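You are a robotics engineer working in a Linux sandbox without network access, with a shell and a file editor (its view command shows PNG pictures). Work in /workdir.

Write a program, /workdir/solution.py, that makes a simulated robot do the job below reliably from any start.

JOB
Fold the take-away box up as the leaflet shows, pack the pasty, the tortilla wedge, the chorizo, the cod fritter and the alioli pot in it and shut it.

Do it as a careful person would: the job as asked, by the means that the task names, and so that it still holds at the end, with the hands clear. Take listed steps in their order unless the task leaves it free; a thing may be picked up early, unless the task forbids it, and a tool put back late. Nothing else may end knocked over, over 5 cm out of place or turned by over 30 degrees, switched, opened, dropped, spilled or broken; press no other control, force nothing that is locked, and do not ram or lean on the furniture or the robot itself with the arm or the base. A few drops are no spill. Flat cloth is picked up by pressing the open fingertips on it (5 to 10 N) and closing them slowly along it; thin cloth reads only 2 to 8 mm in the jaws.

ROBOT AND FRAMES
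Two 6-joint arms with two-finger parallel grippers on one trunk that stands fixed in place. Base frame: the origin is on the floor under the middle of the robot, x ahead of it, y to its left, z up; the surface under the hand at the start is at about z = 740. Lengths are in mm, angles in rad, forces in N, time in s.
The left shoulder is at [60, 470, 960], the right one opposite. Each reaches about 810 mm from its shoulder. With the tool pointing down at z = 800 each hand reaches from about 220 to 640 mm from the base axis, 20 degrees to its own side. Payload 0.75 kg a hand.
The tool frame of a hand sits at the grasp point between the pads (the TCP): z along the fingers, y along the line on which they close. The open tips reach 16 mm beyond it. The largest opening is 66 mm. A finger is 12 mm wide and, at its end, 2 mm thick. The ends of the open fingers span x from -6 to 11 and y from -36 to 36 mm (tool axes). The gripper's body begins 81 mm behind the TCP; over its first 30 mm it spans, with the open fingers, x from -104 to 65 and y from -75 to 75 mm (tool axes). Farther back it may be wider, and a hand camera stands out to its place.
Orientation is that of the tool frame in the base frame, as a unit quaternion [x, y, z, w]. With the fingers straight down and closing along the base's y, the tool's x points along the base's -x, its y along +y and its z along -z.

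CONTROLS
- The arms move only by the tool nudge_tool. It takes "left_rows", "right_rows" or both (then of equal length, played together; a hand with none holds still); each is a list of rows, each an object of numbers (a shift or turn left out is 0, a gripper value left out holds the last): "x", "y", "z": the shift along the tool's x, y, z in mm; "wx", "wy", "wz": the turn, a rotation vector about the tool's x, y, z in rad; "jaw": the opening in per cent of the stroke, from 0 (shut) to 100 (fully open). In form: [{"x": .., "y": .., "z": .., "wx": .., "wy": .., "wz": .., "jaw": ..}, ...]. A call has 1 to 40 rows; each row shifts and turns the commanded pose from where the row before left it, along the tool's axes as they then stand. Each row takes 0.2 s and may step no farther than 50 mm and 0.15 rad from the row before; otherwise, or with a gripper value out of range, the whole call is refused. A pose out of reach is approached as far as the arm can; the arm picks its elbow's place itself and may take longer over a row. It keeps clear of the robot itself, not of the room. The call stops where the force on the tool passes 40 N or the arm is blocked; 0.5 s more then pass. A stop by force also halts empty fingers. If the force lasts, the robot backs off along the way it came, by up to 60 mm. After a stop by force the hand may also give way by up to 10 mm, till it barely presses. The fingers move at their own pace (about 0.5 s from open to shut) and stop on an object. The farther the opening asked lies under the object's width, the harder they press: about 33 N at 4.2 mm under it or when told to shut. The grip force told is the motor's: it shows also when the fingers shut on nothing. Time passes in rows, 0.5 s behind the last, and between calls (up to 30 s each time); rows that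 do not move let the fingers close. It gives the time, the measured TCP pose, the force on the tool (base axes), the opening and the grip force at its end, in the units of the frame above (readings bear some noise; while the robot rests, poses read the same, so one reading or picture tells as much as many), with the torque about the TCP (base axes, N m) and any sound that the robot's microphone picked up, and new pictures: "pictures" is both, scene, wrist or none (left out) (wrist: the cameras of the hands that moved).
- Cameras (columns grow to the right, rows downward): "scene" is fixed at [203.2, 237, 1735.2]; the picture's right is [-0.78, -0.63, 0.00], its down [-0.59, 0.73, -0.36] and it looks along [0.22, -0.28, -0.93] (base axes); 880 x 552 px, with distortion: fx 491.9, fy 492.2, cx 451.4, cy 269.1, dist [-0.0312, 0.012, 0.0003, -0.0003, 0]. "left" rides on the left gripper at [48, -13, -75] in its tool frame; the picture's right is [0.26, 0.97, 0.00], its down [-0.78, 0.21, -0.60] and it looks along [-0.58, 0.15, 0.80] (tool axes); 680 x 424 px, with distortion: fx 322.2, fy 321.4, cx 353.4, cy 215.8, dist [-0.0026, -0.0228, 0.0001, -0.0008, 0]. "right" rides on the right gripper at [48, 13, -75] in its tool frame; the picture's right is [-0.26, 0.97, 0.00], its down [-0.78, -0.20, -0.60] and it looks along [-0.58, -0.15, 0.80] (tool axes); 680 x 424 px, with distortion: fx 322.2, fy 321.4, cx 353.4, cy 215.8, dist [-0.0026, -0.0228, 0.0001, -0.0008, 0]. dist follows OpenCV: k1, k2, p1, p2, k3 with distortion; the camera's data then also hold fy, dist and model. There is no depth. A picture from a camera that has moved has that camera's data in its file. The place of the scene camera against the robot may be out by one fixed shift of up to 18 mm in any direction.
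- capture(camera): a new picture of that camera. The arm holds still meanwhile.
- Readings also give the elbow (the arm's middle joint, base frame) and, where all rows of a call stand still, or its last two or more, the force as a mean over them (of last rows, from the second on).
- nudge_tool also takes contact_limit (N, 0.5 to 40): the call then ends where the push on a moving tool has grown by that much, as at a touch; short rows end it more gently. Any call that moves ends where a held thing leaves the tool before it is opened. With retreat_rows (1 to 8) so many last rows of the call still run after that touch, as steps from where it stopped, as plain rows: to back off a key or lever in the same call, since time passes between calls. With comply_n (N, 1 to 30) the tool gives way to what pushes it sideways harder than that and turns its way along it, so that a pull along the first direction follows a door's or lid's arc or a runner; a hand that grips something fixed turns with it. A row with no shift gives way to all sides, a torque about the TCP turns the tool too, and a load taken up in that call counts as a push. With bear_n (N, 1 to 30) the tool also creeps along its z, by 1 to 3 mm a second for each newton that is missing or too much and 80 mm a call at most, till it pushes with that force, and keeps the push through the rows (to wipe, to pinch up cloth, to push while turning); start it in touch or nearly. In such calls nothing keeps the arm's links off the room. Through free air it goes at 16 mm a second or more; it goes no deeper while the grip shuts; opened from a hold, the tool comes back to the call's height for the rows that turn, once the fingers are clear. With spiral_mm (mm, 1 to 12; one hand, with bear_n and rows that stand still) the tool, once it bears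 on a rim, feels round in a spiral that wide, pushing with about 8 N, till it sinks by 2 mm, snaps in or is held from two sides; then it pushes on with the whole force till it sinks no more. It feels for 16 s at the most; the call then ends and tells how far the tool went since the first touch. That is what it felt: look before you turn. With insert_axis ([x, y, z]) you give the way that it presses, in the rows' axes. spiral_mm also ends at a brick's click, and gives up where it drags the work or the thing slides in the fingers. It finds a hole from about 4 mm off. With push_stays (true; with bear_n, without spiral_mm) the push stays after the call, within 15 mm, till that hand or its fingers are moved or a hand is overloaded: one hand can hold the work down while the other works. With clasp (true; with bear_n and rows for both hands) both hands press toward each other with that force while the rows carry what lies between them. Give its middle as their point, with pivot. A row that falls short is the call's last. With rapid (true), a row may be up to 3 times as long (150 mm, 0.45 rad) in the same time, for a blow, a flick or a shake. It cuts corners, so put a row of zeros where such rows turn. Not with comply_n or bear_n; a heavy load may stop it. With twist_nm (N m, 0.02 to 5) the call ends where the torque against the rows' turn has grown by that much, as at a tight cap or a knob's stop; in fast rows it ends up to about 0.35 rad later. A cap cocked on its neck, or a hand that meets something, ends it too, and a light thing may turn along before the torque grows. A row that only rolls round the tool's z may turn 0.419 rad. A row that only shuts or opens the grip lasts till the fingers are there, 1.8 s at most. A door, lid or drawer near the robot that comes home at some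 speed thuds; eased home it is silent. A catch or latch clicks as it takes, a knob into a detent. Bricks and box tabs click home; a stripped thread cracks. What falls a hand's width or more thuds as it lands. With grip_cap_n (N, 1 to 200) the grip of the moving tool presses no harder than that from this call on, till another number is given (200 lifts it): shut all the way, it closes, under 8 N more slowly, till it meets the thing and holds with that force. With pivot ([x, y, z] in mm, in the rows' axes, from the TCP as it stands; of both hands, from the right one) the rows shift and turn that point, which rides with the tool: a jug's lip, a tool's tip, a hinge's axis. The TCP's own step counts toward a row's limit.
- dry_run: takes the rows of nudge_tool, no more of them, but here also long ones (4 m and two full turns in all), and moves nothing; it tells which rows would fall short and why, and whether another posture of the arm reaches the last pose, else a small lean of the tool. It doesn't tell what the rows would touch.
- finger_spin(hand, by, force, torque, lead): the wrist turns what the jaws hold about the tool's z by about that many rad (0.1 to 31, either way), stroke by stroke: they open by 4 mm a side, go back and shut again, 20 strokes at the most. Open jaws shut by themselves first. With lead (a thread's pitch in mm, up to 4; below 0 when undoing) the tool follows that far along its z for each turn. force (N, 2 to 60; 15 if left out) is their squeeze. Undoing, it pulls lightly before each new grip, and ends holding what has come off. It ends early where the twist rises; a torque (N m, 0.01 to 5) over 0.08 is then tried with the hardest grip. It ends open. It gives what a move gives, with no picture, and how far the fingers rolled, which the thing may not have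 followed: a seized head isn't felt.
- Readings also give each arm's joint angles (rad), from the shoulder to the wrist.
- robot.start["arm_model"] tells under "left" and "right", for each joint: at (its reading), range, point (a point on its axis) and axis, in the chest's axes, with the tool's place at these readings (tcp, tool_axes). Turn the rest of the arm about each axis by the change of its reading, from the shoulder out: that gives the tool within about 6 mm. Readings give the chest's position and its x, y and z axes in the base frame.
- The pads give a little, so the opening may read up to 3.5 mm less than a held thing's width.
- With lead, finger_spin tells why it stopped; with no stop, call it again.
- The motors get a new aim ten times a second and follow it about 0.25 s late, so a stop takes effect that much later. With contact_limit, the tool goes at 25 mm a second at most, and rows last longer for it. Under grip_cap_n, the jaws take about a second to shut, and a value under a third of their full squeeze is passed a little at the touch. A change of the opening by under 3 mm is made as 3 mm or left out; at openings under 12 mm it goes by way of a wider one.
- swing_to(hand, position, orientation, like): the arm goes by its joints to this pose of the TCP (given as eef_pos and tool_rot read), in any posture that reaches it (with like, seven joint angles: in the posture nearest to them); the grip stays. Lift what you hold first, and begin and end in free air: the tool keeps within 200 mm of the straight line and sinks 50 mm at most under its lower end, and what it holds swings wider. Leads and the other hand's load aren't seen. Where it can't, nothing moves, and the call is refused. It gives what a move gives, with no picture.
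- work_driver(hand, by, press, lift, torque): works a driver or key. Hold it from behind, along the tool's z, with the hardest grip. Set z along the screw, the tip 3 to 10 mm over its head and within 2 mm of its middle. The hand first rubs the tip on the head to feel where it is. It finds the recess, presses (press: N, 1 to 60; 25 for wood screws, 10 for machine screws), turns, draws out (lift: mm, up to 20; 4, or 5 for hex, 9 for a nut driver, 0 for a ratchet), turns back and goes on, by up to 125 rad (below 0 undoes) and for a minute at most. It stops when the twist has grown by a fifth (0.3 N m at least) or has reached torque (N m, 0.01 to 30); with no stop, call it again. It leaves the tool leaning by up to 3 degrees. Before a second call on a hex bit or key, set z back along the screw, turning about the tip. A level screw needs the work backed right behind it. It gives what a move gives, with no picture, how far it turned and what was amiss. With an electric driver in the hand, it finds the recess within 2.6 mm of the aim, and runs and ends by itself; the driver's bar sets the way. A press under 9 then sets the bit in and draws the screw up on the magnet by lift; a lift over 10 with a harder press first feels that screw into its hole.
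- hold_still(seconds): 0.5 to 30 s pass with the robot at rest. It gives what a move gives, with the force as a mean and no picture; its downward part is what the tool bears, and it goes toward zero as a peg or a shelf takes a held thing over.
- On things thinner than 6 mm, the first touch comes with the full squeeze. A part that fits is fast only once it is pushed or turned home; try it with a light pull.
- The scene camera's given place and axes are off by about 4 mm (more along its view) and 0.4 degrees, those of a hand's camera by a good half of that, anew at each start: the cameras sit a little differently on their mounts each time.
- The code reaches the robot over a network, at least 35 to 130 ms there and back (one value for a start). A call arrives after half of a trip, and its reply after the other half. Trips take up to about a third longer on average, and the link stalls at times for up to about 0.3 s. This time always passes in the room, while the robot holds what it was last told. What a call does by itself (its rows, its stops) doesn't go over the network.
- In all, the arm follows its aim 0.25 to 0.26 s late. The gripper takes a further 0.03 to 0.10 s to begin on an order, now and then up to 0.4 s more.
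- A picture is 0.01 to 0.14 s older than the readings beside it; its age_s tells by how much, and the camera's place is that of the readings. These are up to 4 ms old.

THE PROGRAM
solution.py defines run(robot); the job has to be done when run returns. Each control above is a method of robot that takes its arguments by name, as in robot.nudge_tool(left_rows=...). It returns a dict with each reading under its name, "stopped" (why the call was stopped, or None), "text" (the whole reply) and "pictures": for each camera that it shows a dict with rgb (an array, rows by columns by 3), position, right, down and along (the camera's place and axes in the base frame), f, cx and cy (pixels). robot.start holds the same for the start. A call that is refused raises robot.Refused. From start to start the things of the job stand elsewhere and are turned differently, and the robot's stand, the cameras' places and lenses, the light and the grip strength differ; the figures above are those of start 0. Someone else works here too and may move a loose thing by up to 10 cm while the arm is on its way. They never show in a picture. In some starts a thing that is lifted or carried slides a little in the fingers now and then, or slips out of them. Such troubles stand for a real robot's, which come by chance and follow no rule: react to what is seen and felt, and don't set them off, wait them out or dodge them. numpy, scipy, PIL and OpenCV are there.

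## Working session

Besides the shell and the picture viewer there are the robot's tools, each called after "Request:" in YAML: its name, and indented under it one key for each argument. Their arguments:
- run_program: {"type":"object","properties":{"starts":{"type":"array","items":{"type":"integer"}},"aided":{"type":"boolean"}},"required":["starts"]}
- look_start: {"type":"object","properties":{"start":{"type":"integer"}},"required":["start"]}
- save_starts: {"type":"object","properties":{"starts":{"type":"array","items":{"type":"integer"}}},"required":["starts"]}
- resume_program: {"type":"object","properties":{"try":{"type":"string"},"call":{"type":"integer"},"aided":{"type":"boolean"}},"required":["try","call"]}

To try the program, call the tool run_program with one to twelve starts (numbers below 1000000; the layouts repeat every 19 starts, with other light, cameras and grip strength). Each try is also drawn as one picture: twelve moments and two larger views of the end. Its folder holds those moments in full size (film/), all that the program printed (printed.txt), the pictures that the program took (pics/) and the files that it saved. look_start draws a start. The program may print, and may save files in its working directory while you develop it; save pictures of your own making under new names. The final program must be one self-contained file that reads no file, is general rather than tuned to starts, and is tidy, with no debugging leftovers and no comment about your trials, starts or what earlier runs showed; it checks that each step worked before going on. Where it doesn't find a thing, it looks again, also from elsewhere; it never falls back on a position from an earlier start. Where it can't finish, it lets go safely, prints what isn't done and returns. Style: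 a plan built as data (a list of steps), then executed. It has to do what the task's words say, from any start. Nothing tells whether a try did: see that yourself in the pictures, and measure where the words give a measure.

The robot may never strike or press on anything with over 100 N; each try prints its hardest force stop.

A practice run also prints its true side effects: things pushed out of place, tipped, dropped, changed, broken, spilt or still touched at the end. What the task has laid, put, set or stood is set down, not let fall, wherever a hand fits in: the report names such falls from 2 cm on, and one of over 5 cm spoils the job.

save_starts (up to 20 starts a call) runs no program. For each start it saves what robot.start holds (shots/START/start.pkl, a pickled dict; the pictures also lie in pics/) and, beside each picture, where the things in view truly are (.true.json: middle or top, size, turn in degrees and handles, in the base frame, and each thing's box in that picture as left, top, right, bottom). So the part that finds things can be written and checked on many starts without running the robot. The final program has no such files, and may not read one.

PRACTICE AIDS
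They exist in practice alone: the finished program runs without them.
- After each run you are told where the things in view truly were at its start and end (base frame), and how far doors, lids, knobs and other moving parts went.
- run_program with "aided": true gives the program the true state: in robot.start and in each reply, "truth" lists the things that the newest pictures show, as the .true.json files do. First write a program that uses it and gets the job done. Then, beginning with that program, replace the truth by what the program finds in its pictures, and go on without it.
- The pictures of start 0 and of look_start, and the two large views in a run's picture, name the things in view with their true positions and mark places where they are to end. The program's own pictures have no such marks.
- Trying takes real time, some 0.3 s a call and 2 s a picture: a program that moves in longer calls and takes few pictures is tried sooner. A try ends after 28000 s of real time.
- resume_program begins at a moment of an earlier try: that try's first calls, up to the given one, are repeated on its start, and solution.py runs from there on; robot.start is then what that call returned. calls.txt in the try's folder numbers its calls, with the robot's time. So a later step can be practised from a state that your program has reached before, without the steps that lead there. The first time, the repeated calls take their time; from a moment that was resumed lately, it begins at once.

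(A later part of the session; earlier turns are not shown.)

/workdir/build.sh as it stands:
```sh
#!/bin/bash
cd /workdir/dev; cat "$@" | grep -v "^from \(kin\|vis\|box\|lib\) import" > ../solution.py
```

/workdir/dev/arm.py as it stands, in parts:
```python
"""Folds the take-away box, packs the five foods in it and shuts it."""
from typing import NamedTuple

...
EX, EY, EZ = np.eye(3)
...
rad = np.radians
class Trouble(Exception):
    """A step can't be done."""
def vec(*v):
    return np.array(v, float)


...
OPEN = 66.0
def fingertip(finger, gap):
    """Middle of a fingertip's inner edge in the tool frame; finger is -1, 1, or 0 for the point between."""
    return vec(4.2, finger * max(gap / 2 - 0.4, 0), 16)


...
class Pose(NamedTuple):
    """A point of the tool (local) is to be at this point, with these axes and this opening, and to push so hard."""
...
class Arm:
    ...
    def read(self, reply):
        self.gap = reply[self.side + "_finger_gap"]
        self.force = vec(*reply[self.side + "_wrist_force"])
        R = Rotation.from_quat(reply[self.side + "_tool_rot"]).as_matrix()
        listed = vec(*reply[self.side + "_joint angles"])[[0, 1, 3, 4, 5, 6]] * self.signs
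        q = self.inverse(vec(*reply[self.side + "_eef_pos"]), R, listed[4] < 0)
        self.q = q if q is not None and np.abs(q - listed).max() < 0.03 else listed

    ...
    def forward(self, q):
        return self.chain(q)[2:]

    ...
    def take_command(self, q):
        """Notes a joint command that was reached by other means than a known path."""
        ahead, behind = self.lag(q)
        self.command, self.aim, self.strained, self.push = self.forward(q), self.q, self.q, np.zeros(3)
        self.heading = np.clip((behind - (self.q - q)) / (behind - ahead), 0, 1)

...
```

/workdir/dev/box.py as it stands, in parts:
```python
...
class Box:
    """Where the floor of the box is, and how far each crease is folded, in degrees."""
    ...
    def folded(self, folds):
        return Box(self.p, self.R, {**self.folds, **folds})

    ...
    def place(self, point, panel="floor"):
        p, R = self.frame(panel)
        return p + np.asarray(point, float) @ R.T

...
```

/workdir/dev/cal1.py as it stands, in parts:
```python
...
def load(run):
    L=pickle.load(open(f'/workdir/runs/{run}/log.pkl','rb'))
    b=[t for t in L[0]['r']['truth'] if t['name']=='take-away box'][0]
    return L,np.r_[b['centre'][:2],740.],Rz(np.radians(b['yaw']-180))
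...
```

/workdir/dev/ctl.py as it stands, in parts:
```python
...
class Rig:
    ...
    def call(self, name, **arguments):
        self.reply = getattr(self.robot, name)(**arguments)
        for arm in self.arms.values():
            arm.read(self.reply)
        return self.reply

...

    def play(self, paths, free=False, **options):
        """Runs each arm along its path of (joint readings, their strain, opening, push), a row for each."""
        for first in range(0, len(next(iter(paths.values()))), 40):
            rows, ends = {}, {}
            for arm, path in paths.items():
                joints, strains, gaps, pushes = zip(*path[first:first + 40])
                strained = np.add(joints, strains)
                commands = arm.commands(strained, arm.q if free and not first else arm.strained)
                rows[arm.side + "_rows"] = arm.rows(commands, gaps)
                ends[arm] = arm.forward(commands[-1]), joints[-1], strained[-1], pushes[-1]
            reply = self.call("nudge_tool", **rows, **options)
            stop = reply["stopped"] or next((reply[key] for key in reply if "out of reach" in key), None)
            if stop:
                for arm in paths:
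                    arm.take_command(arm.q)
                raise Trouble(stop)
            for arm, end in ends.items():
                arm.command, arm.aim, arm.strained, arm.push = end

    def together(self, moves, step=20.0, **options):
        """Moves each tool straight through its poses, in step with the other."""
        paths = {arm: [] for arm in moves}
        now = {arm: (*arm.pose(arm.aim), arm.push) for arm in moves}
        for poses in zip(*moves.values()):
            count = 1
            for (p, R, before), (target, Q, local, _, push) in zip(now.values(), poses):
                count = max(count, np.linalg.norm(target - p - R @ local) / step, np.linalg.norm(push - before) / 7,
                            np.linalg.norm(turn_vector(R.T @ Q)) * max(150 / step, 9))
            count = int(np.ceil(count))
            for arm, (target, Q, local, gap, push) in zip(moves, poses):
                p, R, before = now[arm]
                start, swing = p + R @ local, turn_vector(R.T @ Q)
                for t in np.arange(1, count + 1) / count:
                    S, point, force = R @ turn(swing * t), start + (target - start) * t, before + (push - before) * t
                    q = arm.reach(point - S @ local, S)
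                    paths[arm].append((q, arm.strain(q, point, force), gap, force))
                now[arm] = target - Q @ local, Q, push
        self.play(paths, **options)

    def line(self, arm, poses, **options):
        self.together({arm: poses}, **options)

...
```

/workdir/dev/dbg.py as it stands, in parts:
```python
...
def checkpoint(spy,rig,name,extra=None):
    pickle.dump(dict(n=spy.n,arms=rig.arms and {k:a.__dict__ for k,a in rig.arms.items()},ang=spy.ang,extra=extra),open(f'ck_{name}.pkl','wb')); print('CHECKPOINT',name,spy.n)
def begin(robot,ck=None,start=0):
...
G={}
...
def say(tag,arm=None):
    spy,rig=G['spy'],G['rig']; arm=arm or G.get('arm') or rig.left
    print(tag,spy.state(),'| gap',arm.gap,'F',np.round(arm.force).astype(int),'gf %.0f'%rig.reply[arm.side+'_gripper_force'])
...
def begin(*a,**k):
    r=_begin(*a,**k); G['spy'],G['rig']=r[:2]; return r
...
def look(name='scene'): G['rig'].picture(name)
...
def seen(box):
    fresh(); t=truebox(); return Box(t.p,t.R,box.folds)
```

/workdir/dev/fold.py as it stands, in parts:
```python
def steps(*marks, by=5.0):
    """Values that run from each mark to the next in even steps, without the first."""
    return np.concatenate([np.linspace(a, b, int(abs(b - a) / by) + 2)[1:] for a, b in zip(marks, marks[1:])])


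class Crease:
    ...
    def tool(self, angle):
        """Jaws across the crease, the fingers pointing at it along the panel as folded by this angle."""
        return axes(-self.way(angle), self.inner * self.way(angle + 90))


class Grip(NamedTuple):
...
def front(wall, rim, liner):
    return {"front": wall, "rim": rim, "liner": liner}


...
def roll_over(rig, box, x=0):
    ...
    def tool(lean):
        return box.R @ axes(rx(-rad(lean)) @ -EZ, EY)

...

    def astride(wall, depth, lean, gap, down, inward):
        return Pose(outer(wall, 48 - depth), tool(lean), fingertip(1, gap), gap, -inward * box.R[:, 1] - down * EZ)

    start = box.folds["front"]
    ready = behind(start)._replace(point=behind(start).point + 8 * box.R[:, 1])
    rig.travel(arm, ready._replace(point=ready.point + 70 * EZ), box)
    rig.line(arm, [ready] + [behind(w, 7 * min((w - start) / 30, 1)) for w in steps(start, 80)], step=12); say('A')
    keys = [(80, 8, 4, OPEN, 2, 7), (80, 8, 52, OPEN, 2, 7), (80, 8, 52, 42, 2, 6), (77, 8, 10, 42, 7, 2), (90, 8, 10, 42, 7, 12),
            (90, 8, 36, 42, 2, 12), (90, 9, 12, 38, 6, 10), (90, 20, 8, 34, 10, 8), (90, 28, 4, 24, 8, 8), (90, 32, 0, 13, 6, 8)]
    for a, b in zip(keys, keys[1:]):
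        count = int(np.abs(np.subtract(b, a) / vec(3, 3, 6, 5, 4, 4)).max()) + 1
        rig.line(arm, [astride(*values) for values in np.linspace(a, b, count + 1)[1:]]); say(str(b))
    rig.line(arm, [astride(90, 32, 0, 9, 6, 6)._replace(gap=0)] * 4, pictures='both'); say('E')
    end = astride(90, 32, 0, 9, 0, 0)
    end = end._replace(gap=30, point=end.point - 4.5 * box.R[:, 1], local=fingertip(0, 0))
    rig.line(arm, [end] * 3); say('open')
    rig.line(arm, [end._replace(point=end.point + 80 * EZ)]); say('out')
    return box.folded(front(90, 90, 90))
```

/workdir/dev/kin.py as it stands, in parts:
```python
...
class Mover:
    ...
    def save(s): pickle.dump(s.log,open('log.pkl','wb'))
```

View /workdir/start0/pics/000_scene.png

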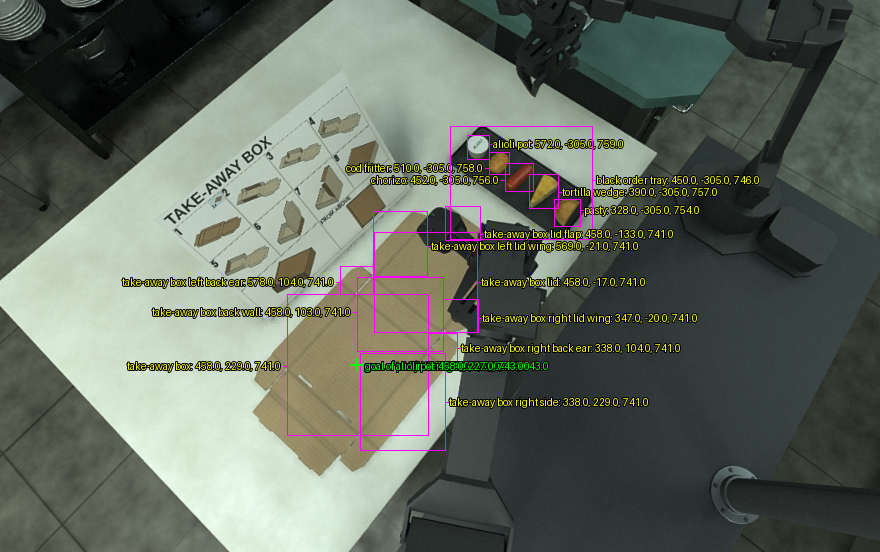

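```bash
cd /workdir/dev; python3 - <<'E'
s=open('ctl.py').read()
old=s[s.index("    def play(self"):s.index("    def together(")]
new='''    def play(self, paths, free=False, loose=False, **options):
        """Runs each arm along its path of (joint readings, their strain, opening, push), a row for each.

        With loose, it is no mishap that the card slips from between the fingers.
        """
        first = 0
        while first < len(next(iter(paths.values()))):
            rows, ends = {}, {}
            for arm, path in paths.items():
                joints, strains, gaps, pushes = zip(*path[first:first + 40])
                strained = np.add(joints, strains)
                commands = arm.commands(strained, arm.q if free and not first else arm.strained)
                rows[arm.side + "_rows"] = arm.rows(commands, gaps)
                ends[arm] = arm.forward(commands[-1]), joints[-1], strained[-1], pushes[-1]
            reply = self.call("nudge_tool", **rows, **options)
            stop = reply["stopped"] or next((reply[key] for key in reply if "out of reach" in key), None)
            if stop:
                for arm in paths:
                    arm.take_command(arm.q)
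                if not (loose and "left the tool" in stop):
                    raise Trouble(stop)
                row = re.search(r"row (\\d+)", stop)
                first += max(int(row[1]) - 1, 0) if row else 0
                continue
            for arm, end in ends.items():
                arm.command, arm.aim, arm.strained, arm.push = end
            first += 40

'''
open('ctl.py','w').write(s.replace(old,new))
s=open('arm.py').read()
s=s.replace('from typing import NamedTuple','import re\nfrom typing import NamedTuple')
open('arm.py','w').write(s)
s=open('fold.py').read()
s=s.replace("rig.line(arm, [astride(*values) for values in np.linspace(a, b, count + 1)[1:]]); say(str(b))","rig.line(arm, [astride(*values) for values in np.linspace(a, b, count + 1)[1:]], loose=True); say(str(b))")
s=s.replace("* 4, pictures='both'); say('E')","* 4, pictures='both', loose=True); say('E')")
open('fold.py','w').write(s)
E
cat > e9.py <<'E'
def run(robot):
    spy,rig,f=begin(robot,ck='057_start0/ck_front.pkl'); L,R=rig.left,rig.right
    G['hide']=('flap','lid','earNb','earFb')
    try:
        b=seen(Box(None,None,f))
        b=roll_over(rig,b); look()
        checkpoint(spy,rig,'rolled',b.folds)
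    except Trouble as e: print(e)
    finally: pickle.dump(spy.log,open('log.pkl','wb'))
E
../build.sh arm.py ctl.py box.py fold.py dbg.py e9.py; ls -la ../solution.py
```

```text
-rw-r--r-- 1 agent agent 34196 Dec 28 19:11 ../solution.py
```

Request:
resume_program:
  try: "057_start0"
  call: 94
  aided: true

```text
start 0: the program ran to its end; ended at 283 s after 17 calls; force stops 0; side effects: tapas box flap is still touched; picture: runs/058_start0/film.png
truly, at the start (base frame, mm): take-away box middle [458.0, 229.0, 741.0], turned 180.0 degrees; pasty middle [328.0, -305.0, 754.0], turned -86.0 degrees; take-away box inside top [458.0, 227.0, 743.0], turned 180.0 degrees; tortilla wedge middle [390.0, -305.0, 757.0], turned -90.0 degrees; chorizo middle [452.0, -305.0, 756.0], turned -96.0 degrees; cod fritter middle [510.0, -305.0, 758.0], turned -82.0 degrees; alioli pot middle [572.0, -305.0, 759.0], turned -90.0 degrees; black order tray middle [450.0, -305.0, 746.0], turned -90.0 degrees; take-away box right back ear middle [338.0, 104.0, 741.0], turned to 0.0 degrees (shut 90.0, open 0.0); take-away box right lid wing middle [347.0, -20.0, 741.0], turned to 0.0 degrees (shut 90.0, open 0.0); take-away box lid flap middle [458.0, -133.0, 741.0], turned to 0.0 degrees (shut 90.0, open 0.0); take-away box back wall middle [458.0, 103.0, 741.0], turned to -0.0 degrees (shut 90.0, open 0.0); take-away box lid middle [458.0, -17.0, 741.0], turned to 0.0 degrees (shut 90.0, open 0.0); take-away box right side middle [338.0, 229.0, 741.0], turned to 0.0 degrees (shut 90.0, open 0.0); take-away box left lid wing middle [569.0, -21.0, 741.0], turned to 0.0 degrees (shut 90.0, open 0.0); take-away box left back ear middle [578.0, 104.0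, 741.0], turned to 0.0 degrees (shut 90.0, open 0.0)
truly, at the end (base frame, mm): take-away box middle [404.0, 306.0, 741.0], turned -180.0 degrees; pasty middle [328.0, -305.0, 754.0], turned -86.0 degrees; take-away box inside top [404.0, 305.0, 743.0], turned -180.0 degrees; tortilla wedge middle [390.0, -305.0, 757.0], turned -90.0 degrees; alioli pot middle [572.0, -305.0, 759.0], turned -90.0 degrees; take-away box lid flap middle [406.0, 24.0, 913.0], turned to 8.2 degrees (shut 90.0, open 0.0); take-away box inner wall middle [404.0, 413.0, 795.0], turned to 30.5 degrees (shut 90.0, open 0.0); take-away box wall top middle [404.0, 436.0, 782.0], turned to 71.4 degrees (shut 90.0, open 0.0); take-away box front wall middle [404.0, 423.0, 761.0], turned to 51.9 degrees (shut 90.0, open 0.0); take-away box left front ear middle [476.0, 408.0, 770.0], turned to 83.8 degrees (shut 90.0, open 0.0); take-away box right front ear middle [333.0, 406.0, 769.0], turned to 86.3 degrees (shut 90.0, open 0.0); take-away box lid middle [405.0, 96.0, 821.0], turned to 44.8 degrees (shut 90.0, open 0.0); take-away box left lid wing middle [516.0, 94.0, 824.0], turned to 0.0 degrees (shut 90.0, open 0.0); take-away box left side middle [505.0, 307.0, 765.0], turned to 80.6 degrees (shut 90.0, open 0.0); take-away box right lid wing middle [294.0, 93.0, 824.0], turned to 0.0 degrees (shut 90.0, open 0.0); take-away box right side middle [304.0, 306.0, 765.0], turned to 82.1 degrees (shut 90.0, open 0.0)
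truly, parts that move: take-away box right back ear turns from 90 (shut) to 0 (open) degrees: 0 at the start, 0 to 87.1 on the way, 87.1 at the end; take-away box right lid wing turns from 90 (shut) to 0 (open) degrees: 0 at the start, 0 to 0 on the way, 0 at the end; take-away box lid flap turns from 90 (shut) to 0 (open) degrees: 0 at the start, 0 to 9.7 on the way, 8.2 at the end; take-away box back wall turns from 90 (shut) to 0 (open) degrees: -0 at the start, -0 to 0.2 on the way, 0.2 at the end; take-away box lid turns from 90 (shut) to 0 (open) degrees: 0 at the start, 0 to 54 on the way, 44.8 at the end; take-away box right side turns from 90 (shut) to 0 (open) degrees: 0 at the start, 0 to 90.7 on the way, 82.1 at the end; take-away box left lid wing turns from 90 (shut) to 0 (open) degrees: 0 at the start, 0 to 0 on the way, 0 at the end; take-away box left back ear turns from 90 (shut) to 0 (open) degrees: 0 at the start, 0 to 84.3 on the way, 84 at the end
A #97 box [403, 302, 741] y-180 t0 sideN=81 sideF=79 front=75 top=70 earFf=86 earNf=86 | gap 66.1 F [ 0  4 -4] gf 0
(80, 8, 52, 66.0, 2, 7) #98 box [402, 302, 742] y-180 t0 sideN=81 sideF=79 front=76 top=67 earFf=87 earNf=87 | gap 66.1 F [-5  2  4] gf 0
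(80, 8, 52, 42, 2, 6) #99 box [402, 302, 742] y-180 t0 sideN=81 sideF=79 front=77 top=68 earFf=88 earNf=87 | gap 42.3 F [-4  0  4] gf 0
(77, 8, 10, 42, 7, 2) #100 box [402, 302, 741] y-180 t0 sideN=91 sideF=91 front=82 top=96 earFf=102 earNf=99 inner=7 | gap 42.3 F [-2  1  5] gf 0
(90, 8, 10, 42, 7, 12) #101 box [402, 302, 742] y-180 t0 sideN=90 sideF=90 front=91 top=88 earFf=103 earNf=100 inner=4 | gap 42.8 F [-3  6 -1] gf 2
(90, 8, 36, 42, 2, 12) #102 box [402, 302, 742] y-179 t0 sideN=88 sideF=88 front=90 top=71 earFf=91 earNf=91 | gap 42.6 F [-7  4  3] gf 1
(90, 9, 12, 38, 6, 10) #103 box [401, 302, 742] y-179 t0 sideN=90 sideF=90 front=90 top=94 earFf=90 earNf=91 inner=6 | gap 37.8 F [ 0  4 -4] gf 2
(90, 20, 8, 34, 10, 8) #105 box [402, 302, 741] y-179 t0 sideN=90 sideF=90 front=90 top=98 earFf=90 earNf=90 inner=30 | gap 33.0 F [ 7  1 -1] gf 4
(90, 28, 4, 24, 8, 8) #106 box [403, 299, 741] y-179 t0 sideN=90 sideF=90 front=90 top=99 earFf=90 earNf=90 inner=48 | gap 24.1 F [-8  4 10] gf 5
(90, 32, 0, 13, 6, 8) #107 box [404, 299, 741] y-179 t0 sideN=90 sideF=90 front=90 top=98 earFf=90 earNf=90 inner=58 | gap 18.8 F [-13   3  16] gf 31
E #108 box [405, 299, 741] y-179 t0 sideN=90 sideF=90 front=90 top=98 earFf=90 inner=59 | gap 18.8 F [-2 -2 15] gf 31
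open #109 box [405, 310, 743] y-180 t1 sideN=90 sideF=90 front=89 top=97 earFf=90 inner=47 | gap 30.0 F [-3 -1 -2] gf 1
out #110 box [404, 306, 741] y-180 t0 sideN=82 sideF=81 front=52 top=71 earFf=84 inner=30 | gap 29.7 F [ 0  0 -6] gf 0
CHECKPOINT rolled 111
```

```bash
cd /workdir; ls runs/058_start0/pics; cat mont.py; cat dev/lg.py; cd dev; python3 lg.py 058_start0 8 16
```

```text
125_scene.json
125_scene.png
126_scene.json
126_scene.png
140_left.json
140_left.png
140_scene.json
140_scene.png
143_scene.json
143_scene.png
import sys
from PIL import Image, ImageDraw
def mont(files,out,cols=2,scale=1.0,crop=None):
    ims=[Image.open(f).convert('RGB') if isinstance(f,str) else Image.fromarray(f) for f in files]
    if crop: ims=[i.crop(crop) for i in ims]
    ims=[i.resize((int(i.width*scale),int(i.height*scale)),Image.LANCZOS) for i in ims]
    w=max(i.width for i in ims); h=max(i.height for i in ims)
    W=Image.new('RGB',(w*cols,h*((len(ims)+cols-1)//cols)))
    for k,i in enumerate(ims):
        ImageDraw.Draw(i).text((3,3),files[k].split('/')[-1][:-4] if isinstance(files[k],str) else str(k),fill=(255,255,0))
        W.paste(i,((k%cols)*w,(k//cols)*h))
    W.save(out)
if __name__=='__main__':
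    mont(sys.argv[3:],'/workdir/view/a.png',int(sys.argv[1]),float(sys.argv[2]))
exec(open('/workdir/dev/arm.py').read())
import pickle,sys
np.set_printoptions(precision=1,suppress=True,linewidth=200)
run=sys.argv[1]; side=sys.argv[4] if len(sys.argv)>4 else 'left'; s=int(run.split('start')[1])
L=pickle.load(open(f'/workdir/runs/{run}/log.pkl','rb')); st=pickle.load(open(f'/workdir/shots/{s%19}/start.pkl','rb'))
a=Arm(side,st); E=pickle.load(open('/workdir/dev/errs.pkl','rb'))
if s in E: a.errors=E[s][side]
for i in range(int(sys.argv[2]),int(sys.argv[3])+1):
    n,k,r=L[i-1]
    if side+'_eef_pos' not in r: continue
    a.read(r); g=a.gap; b=[t for t in r.get('truth',[]) if t['name']=='take-away box']
    print(i,a.point(fingertip(1,g)),a.point(fingertip(-1,g)),'F',a.force,'g',g,r[side+'_gripper_force'], len(k.get(side+'_rows',[])),b and b[0]['centre'][:2],'STOP' if r['stopped'] else '')
8 [400.8 404.2 779.5] [400.9 370.4 804.2] F [-7.   3.5  2.9] g 42.6 1.2 5 [402.0, 302.0] 
9 [400.7 404.  778.2] [401.  367.9 786.2] F [ 0.   4.  -3.7] g 37.8 1.8 5 [401.0, 302.0] 
10 [401.6 404.2 766.6] [401.8 372.3 771.2] F [-2.7  1.8 -1.1] g 33.0 3.9 4 [402.0, 302.0] STOP
11 [401.1 404.1 766.6] [401.2 372.3 771.2] F [ 7.3  1.4 -0.8] g 33.0 3.6 1 [402.0, 302.0] 
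12 [403.2 401.9 765.1] [403.3 378.7 767. ] F [-7.8  4.3  9.8] g 24.1 4.8 3 [403.0, 299.0] 
13 [405.1 400.9 765. ] [405.4 383.  765.3] F [-12.6   2.7  16.4] g 18.8 31.0 3 [404.0, 299.0] 
14 [405.4 401.2 765. ] [405.6 383.2 765.3] F [-2.2 -1.9 14.9] g 18.8 30.6 4 [405.0, 299.0] 
15 [407.5 413.9 764.7] [407.3 384.7 764.9] F [-2.6 -0.9 -2.4] g 30.0 1.1 4 [405.0, 310.0] 
16 [404.6 419.1 843. ] [404.5 390.2 843. ] F [ 0.3  0.5 -6.1] g 29.7 0.0 5 [404.0, 306.0] 
```

```bash
cd /workdir; python3 - <<'E'
from PIL import Image
a=Image.open('runs/058_start0/pics/140_left.png').convert('RGB'); b=Image.open('runs/058_start0/pics/140_scene.png').convert('RGB').crop((220,280,460,500)).resize((720,660),Image.LANCZOS)
W=Image.new('RGB',(1400,660)); W.paste(a,(0,0)); W.paste(b,(680,0)); W.save('view/a.png')
E
```

```text
(no output)
```

View /workdir/view/a.png

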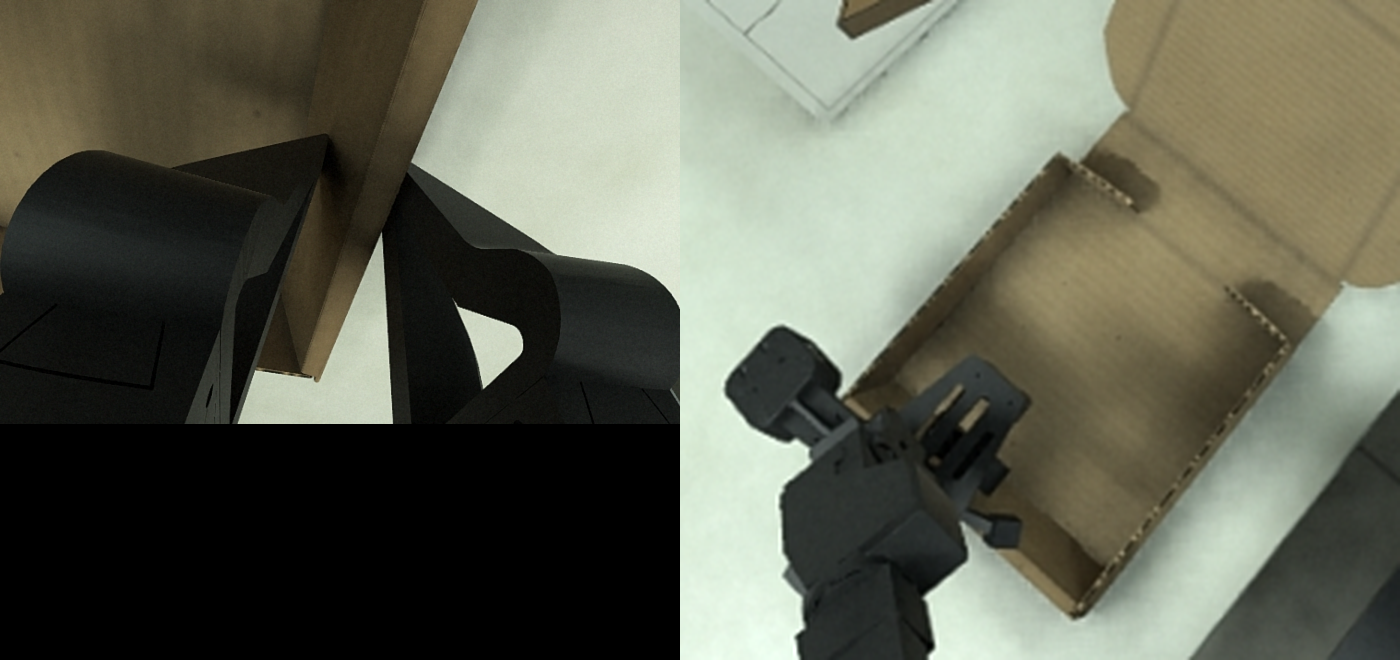

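```bash
cd /workdir; python3 - <<'E'
import pickle,json
L=pickle.load(open('runs/058_start0/log.pkl','rb'))
for t in L[13][2]['truth']:
    if any(w in t['name'] for w in ('inner','top','front wall')) or t['name']=='take-away box': print({k:v for k,v in t.items() if k not in('box',)})
E
grep -l "inner=1[0-9][0-9]" runs/0*/printed.txt; for r in $(grep -l "top=5[0-9].*inner=12" runs/0*/printed.txt | tail -3); do echo $r; grep -A3 "inner=1[12][0-9]" $r | cut -c1-170 | tail -9; done
```

```text
{'name': 'take-away box', 'centre': [405.0, 299.0, 741.0], 'size': [193.0, 203.0, 3.0], 'yaw': -179.0, 'tilt': 0, 'foot_top_z': [740.0, 743.0]}
{'name': 'take-away box wall top', 'centre': [403.0, 397.0, 789.0], 'moves': 'turns', 'axis': [1.0, 0.01, 0.0], 'pivot': [403.0, 400.0, 789.0], 'now': 98.1, 'shut_open': [90.0, 0.0]}
{'name': 'take-away box inner wall', 'centre': [404.0, 384.0, 767.0], 'handles': [[404.0, 378.0, 752.0]], 'moves': 'turns', 'axis': [1.0, 0.01, 0.0], 'pivot': [403.0, 394.0, 789.0], 'now': 58.6, 'shut_open': [90.0, 0.0]}
{'name': 'take-away box front wall', 'centre': [403.0, 400.0, 766.0], 'moves': 'turns', 'axis': [1.0, 0.01, 0.0], 'pivot': [403.0, 400.0, 741.0], 'now': 90.0, 'shut_open': [90.0, 0.0]}
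runs/044_start0/printed.txt
runs/045_start0/printed.txt
runs/048_start0/printed.txt
runs/049_start0/printed.txt
runs/052_start0/printed.txt
runs/056_start0/printed.txt
runs/048_start0/printed.txt
C #95 box [398, 304, 741] y-179 t0 flap=8 lid=26 sideN=85 sideF=85 front=90 top=16 earFf=90 inner=123 | gap 24.4 F [-7  3 16] gf 7
D #96 box [398, 304, 741] y-179 t0 flap=8 lid=26 sideN=87 sideF=87 front=90 top=38 earFf=90 inner=124 | gap 18.2 F [-6  2 15] gf 8
E #97 box [398, 304, 741] y-179 t0 flap=8 lid=26 sideN=88 sideF=88 front=91 top=58 earFf=90 inner=122 | gap 16.5 F [-8  5 15] gf 32
open #98 box [397, 305, 741] y-179 t0 flap=8 lid=26 sideN=87 sideF=87 front=90 top=44 earFf=90 inner=120 | gap 28.6 F [-4  2  7] gf 2
out #99 box [394, 306, 742] y-179 t0 flap=8 lid=26 sideN=80 sideF=79 front=52 top=27 earFf=84 inner=74 | gap 31.1 F [-1  0 -6] gf 0
CHECKPOINT rolled 100
runs/049_start0/printed.txt
C #95 box [398, 303, 741] y-179 t0 flap=8 lid=26 sideN=85 sideF=85 front=90 top=18 earFf=90 earNf=90 inner=122 | gap 21.3 F [-12   5  22] gf 23
D #96 box [398, 304, 741] y-179 t0 flap=8 lid=26 sideN=87 sideF=87 front=90 top=34 earFf=90 earNf=90 inner=124 | gap 18.2 F [-6  3 13] gf 8
E #97 box [399, 304, 742] y-179 t0 flap=8 lid=26 sideN=88 sideF=88 front=91 top=56 earFf=90 inner=123 | gap 8.4 F [ 1  0 12] gf 26
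F #98 box [399, 304, 742] y-179 t0 flap=8 lid=26 sideN=88 sideF=88 front=90 top=59 earFf=90 inner=120 | gap 8.1 F [-2  0 25] gf 24
open #99 box [397, 307, 742] y-180 t0 flap=8 lid=26 sideN=88 sideF=88 front=89 top=44 earFf=90 inner=112 | gap 30.2 F [ 0 -1 -5] gf 1
out #100 box [396, 307, 742] y-179 t0 flap=8 lid=26 sideF=79 front=52 top=28 earFf=84 inner=74 | gap 30.2 F [-1  0 -7] gf 0
CHECKPOINT rolled 101
```

```bash
cd /workdir/dev; python3 - <<'E'
s=open('fold.py').read()
a=s.index("    keys = [(80, 8, 4, OPEN"); b=s.index("    end = astride(")
new='''    keys = [(80, 8, 4, OPEN, 2, 7), (80, 8, 52, OPEN, 2, 7), (80, 8, 52, 42, 2, 6), (77, 8, 10, 42, 7, 2), (90, 8, 10, 42, 7, 12),
            (90, 8, 40, 50, 2, 12), (90, 9, 10, 48, 5, 10)]
    for a, b in zip(keys, keys[1:]):
        count = int(np.abs(np.subtract(b, a) / vec(3, 3, 6, 5, 4, 4)).max()) + 1
        rig.line(arm, [astride(*values) for values in np.linspace(a, b, count + 1)[1:]], loose=True); say(str(b))

    def swung(angle, r=39):
        tip = box.folded(front(90, 96, angle)).place((x, 156.3 + r, 0), "liner")
        lean = np.interp(angle, (0, 40), (10, 0))
        gap = (102.5 - (tip - box.p) @ box.R[:, 1]) / np.cos(rad(lean))
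        return Pose(tip, tool(lean), fingertip(-1, gap), gap, -np.interp(angle, (0, 60), (10, 3)) * box.R[:, 1] - np.interp(angle, (30, 60), (9, 0)) * EZ)

    for a, b in ((0, 25), (25, 45), (45, 60), (60, 84)):
        rig.line(arm, [swung(v) for v in steps(a, b, by=4)], loose=True); say(str(b))
    rig.line(arm, [swung(84)._replace(gap=0)] * 4, pictures='both', loose=True); say('E')
'''
s=s[:a]+new+s[b:]
s=s.replace("end = astride(90, 32, 0, 9, 0, 0)","end = astride(90, 37, 0, 9, 0, 0)")
open('fold.py','w').write(s)
E
../build.sh arm.py ctl.py box.py fold.py dbg.py e9.py
cd /workdir; python3 - <<'E'
import pickle,numpy as np,collections
d=collections.defaultdict(list)
import glob,json
for f in glob.glob('shots/*/pics/*.true.json')+glob.glob('start0/pics/*.true.json'):
    j=json.load(open(f)); ts=j if isinstance(j,list) else j.get('things',j)
    for t in ts:
        if 'pivot' in t: d[t['name']].append(np.linalg.norm(np.subtract(t['centre'],t['pivot'])))
for k,v in d.items(): print(k,len(v),np.mean(v).round(2),np.std(v).round(2))
E
```

```text
take-away box right back ear 57 26.95 0.32
take-away box right lid wing 57 19.15 0.29
take-away box back wall 57 24.23 0.38
take-away box lid 57 96.72 0.55
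take-away box right side 57 24.18 0.46
take-away box lid flap 57 19.77 0.54
take-away box left lid wing 48 19.21 0.43
take-away box left back ear 45 27.01 0.24
take-away box right front ear 6 29.03 0.03
```

Request:
resume_program:
  try: "057_start0"
  call: 94
  aided: true

```text
start 0: the program ran to its end; ended at 288 s after 19 calls; force stops 0; side effects: tapas box flap is still touched; picture: runs/059_start0/film.png
truly, at the start (base frame, mm): take-away box middle [458.0, 229.0, 741.0], turned 180.0 degrees; pasty middle [328.0, -305.0, 754.0], turned -86.0 degrees; take-away box inside top [458.0, 227.0, 743.0], turned 180.0 degrees; tortilla wedge middle [390.0, -305.0, 757.0], turned -90.0 degrees; chorizo middle [452.0, -305.0, 756.0], turned -96.0 degrees; cod fritter middle [510.0, -305.0, 758.0], turned -82.0 degrees; alioli pot middle [572.0, -305.0, 759.0], turned -90.0 degrees; black order tray middle [450.0, -305.0, 746.0], turned -90.0 degrees; take-away box right back ear middle [338.0, 104.0, 741.0], turned to 0.0 degrees (shut 90.0, open 0.0); take-away box right lid wing middle [347.0, -20.0, 741.0], turned to 0.0 degrees (shut 90.0, open 0.0); take-away box lid flap middle [458.0, -133.0, 741.0], turned to 0.0 degrees (shut 90.0, open 0.0); take-away box back wall middle [458.0, 103.0, 741.0], turned to -0.0 degrees (shut 90.0, open 0.0); take-away box lid middle [458.0, -17.0, 741.0], turned to 0.0 degrees (shut 90.0, open 0.0); take-away box right side middle [338.0, 229.0, 741.0], turned to 0.0 degrees (shut 90.0, open 0.0); take-away box left lid wing middle [569.0, -21.0, 741.0], turned to 0.0 degrees (shut 90.0, open 0.0); take-away box left back ear middle [578.0, 104.0, 741.0], turned to 0.0 degrees (shut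 90.0, open 0.0)
truly, at the end (base frame, mm): take-away box middle [407.0, 306.0, 742.0], turned -180.0 degrees; pasty middle [328.0, -305.0, 754.0], turned -86.0 degrees; take-away box inside top [407.0, 304.0, 743.0], turned -180.0 degrees; tortilla wedge middle [390.0, -305.0, 757.0], turned -90.0 degrees; alioli pot middle [572.0, -305.0, 759.0], turned -90.0 degrees; take-away box lid flap middle [407.0, 24.0, 913.0], turned to 8.2 degrees (shut 90.0, open 0.0); take-away box inner wall middle [406.0, 412.0, 795.0], turned to 31.5 degrees (shut 90.0, open 0.0); take-away box wall top middle [406.0, 435.0, 783.0], turned to 71.4 degrees (shut 90.0, open 0.0); take-away box front wall middle [406.0, 422.0, 761.0], turned to 52.1 degrees (shut 90.0, open 0.0); take-away box left front ear middle [478.0, 408.0, 771.0], turned to 83.8 degrees (shut 90.0, open 0.0); take-away box right front ear middle [336.0, 406.0, 769.0], turned to 86.3 degrees (shut 90.0, open 0.0); take-away box lid middle [407.0, 95.0, 822.0], turned to 44.5 degrees (shut 90.0, open 0.0); take-away box left side middle [507.0, 306.0, 766.0], turned to 80.6 degrees (shut 90.0, open 0.0); take-away box left lid wing middle [518.0, 93.0, 825.0], turned to 0.0 degrees (shut 90.0, open 0.0); take-away box right side middle [307.0, 306.0, 765.0], turned to 82.1 degrees (shut 90.0, open 0.0); take-away box right lid wing middle [296.0, 93.0, 824.0], turned to 0.0 degrees (shut 90.0, open 0.0)
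truly, parts that move: take-away box right back ear turns from 90 (shut) to 0 (open) degrees: 0 at the start, 0 to 0 on the way, 0 at the end; take-away box right lid wing turns from 90 (shut) to 0 (open) degrees: 0 at the start, 0 to 0 on the way, 0 at the end; take-away box lid flap turns from 90 (shut) to 0 (open) degrees: 0 at the start, 0 to 10.5 on the way, 8.2 at the end; take-away box back wall turns from 90 (shut) to 0 (open) degrees: -0 at the start, -0 to -0 on the way, -0 at the end; take-away box lid turns from 90 (shut) to 0 (open) degrees: 0 at the start, 0 to 52.7 on the way, 44.5 at the end; take-away box right side turns from 90 (shut) to 0 (open) degrees: 0 at the start, 0 to 90.8 on the way, 82.1 at the end; take-away box left lid wing turns from 90 (shut) to 0 (open) degrees: 0 at the start, 0 to 0 on the way, 0 at the end; take-away box left back ear turns from 90 (shut) to 0 (open) degrees: 0 at the start, 0 to 0 on the way, 0 at the end
A #97 box [403, 302, 741] y-180 t0 sideN=81 sideF=79 front=75 top=70 earFf=87 earNf=86 | gap 66.1 F [-1  4 -3] gf 0
(80, 8, 52, 66.0, 2, 7) #98 box [403, 302, 742] y-180 t0 sideN=81 sideF=79 front=76 top=67 earFf=86 earNf=86 | gap 66.1 F [-5  1  4] gf 1
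(80, 8, 52, 42, 2, 6) #99 box [403, 302, 741] y-180 t0 sideN=81 sideF=79 front=77 top=67 earFf=88 earNf=87 | gap 42.6 F [-6  0  5] gf 0
(77, 8, 10, 42, 7, 2) #100 box [403, 302, 741] y-180 t0 sideN=91 sideF=91 front=83 top=96 earFf=103 earNf=100 inner=6 | gap 42.3 F [-3  1  4] gf 0
(90, 8, 10, 42, 7, 12) #101 box [403, 302, 742] y-180 t0 sideN=89 sideF=90 front=91 top=88 earFf=103 earNf=101 inner=4 | gap 43.1 F [0 8 1] gf 2
(90, 8, 40, 50, 2, 12) #102 box [403, 302, 741] y-180 t0 sideN=87 sideF=87 front=91 top=70 earFf=96 earNf=95 | gap 51.2 F [-5  4  3] gf 1
(90, 9, 10, 48, 5, 10) #103 box [403, 302, 741] y-180 t0 sideN=89 sideF=89 front=91 top=88 earFf=96 earNf=95 inner=8 | gap 48.7 F [-1  4 -2] gf 2
25 #105 box [403, 302, 741] y-180 t0 sideN=91 sideF=91 front=91 top=99 earFf=92 earNf=92 inner=25 | gap 42.0 F [2 2 1] gf 4
45 #106 box [406, 300, 741] y-180 t0 sideN=91 sideF=91 front=90 top=99 earFf=91 earNf=91 inner=37 | gap 33.6 F [-6  2  8] gf 2
60 #108 box [408, 300, 741] y-180 t0 sideN=91 sideF=91 front=90 top=99 earFf=90 earNf=90 inner=52 | gap 24.9 F [1 0 8] gf 3
84 #109 box [408, 299, 741] y-180 t0 sideN=90 sideF=90 front=89 top=97 earFf=90 earNf=90 inner=61 | gap 20.2 F [-3 -3 20] gf 29
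E #110 box [408, 299, 741] y-180 t0 sideN=90 sideF=90 front=89 top=97 earFf=90 inner=62 | gap 19.9 F [-2 -2 20] gf 29
open #111 box [407, 311, 744] y-180 t2 sideN=90 sideF=90 front=88 top=97 earFf=90 inner=52 | gap 30.2 F [ 8 -4 -2] gf 1
out #112 box [407, 306, 742] y-180 t0 sideN=82 sideF=81 front=52 top=71 earFf=84 inner=32 | gap 30.0 F [ 0  0 -6] gf 0
CHECKPOINT rolled 113
```

```bash
cd /workdir/dev; python3 lg.py 059_start0 9 17; cd ..; python3 - <<'E'
from PIL import Image
import glob
f=sorted(glob.glob('runs/059_start0/pics/*left.png'))[-1]
a=Image.open(f).convert('RGB').crop((150,0,550,424)).resize((800,848),Image.LANCZOS)
import numpy as np
a=Image.fromarray((255*(np.asarray(a)/255.)**0.6).astype('uint8')); a.save('view/a.png')
E
```

```text
9 [401.1 403.7 778.7] [401.8 356.6 787.8] F [-1.   4.5 -2.4] g 48.7 2.0 6 [403.0, 302.0] 
10 [401.  403.7 765.3] [401.  362.6 768.2] F [-2.7  1.1  1.1] g 42.0 4.4 7 [403.0, 302.0] STOP
11 [400.8 403.7 765.4] [400.9 362.6 768.3] F [2.5 1.9 0.8] g 42.0 4.3 1 [403.0, 302.0] 
12 [404.8 402.3 764.2] [404.8 369.5 764.4] F [-6.5  2.4  7.9] g 33.6 2.4 6 [406.0, 300.0] 
13 [407.4 401.8 761.1] [407.3 377.7 761.3] F [-2.4  1.1  1.3] g 24.9 2.5 4 [408.0, 299.0] STOP
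14 [407.4 401.8 761.1] [407.3 377.7 761.3] F [0.9 0.  8.4] g 24.9 3.0 1 [408.0, 300.0] 
15 [407.7 402.1 760.5] [407.7 382.7 760.6] F [-2.7 -2.9 20.1] g 20.2 29.0 7 [408.0, 299.0] 
16 [407.7 402.1 760.5] [407.7 383.  760.6] F [-2.4 -2.2 19.9] g 19.9 28.6 4 [408.0, 299.0] 
17 [406.5 414.7 758.2] [406.3 385.3 758.3] F [ 8.4 -4.  -2.1] g 30.2 0.9 3 [407.0, 311.0] 
```

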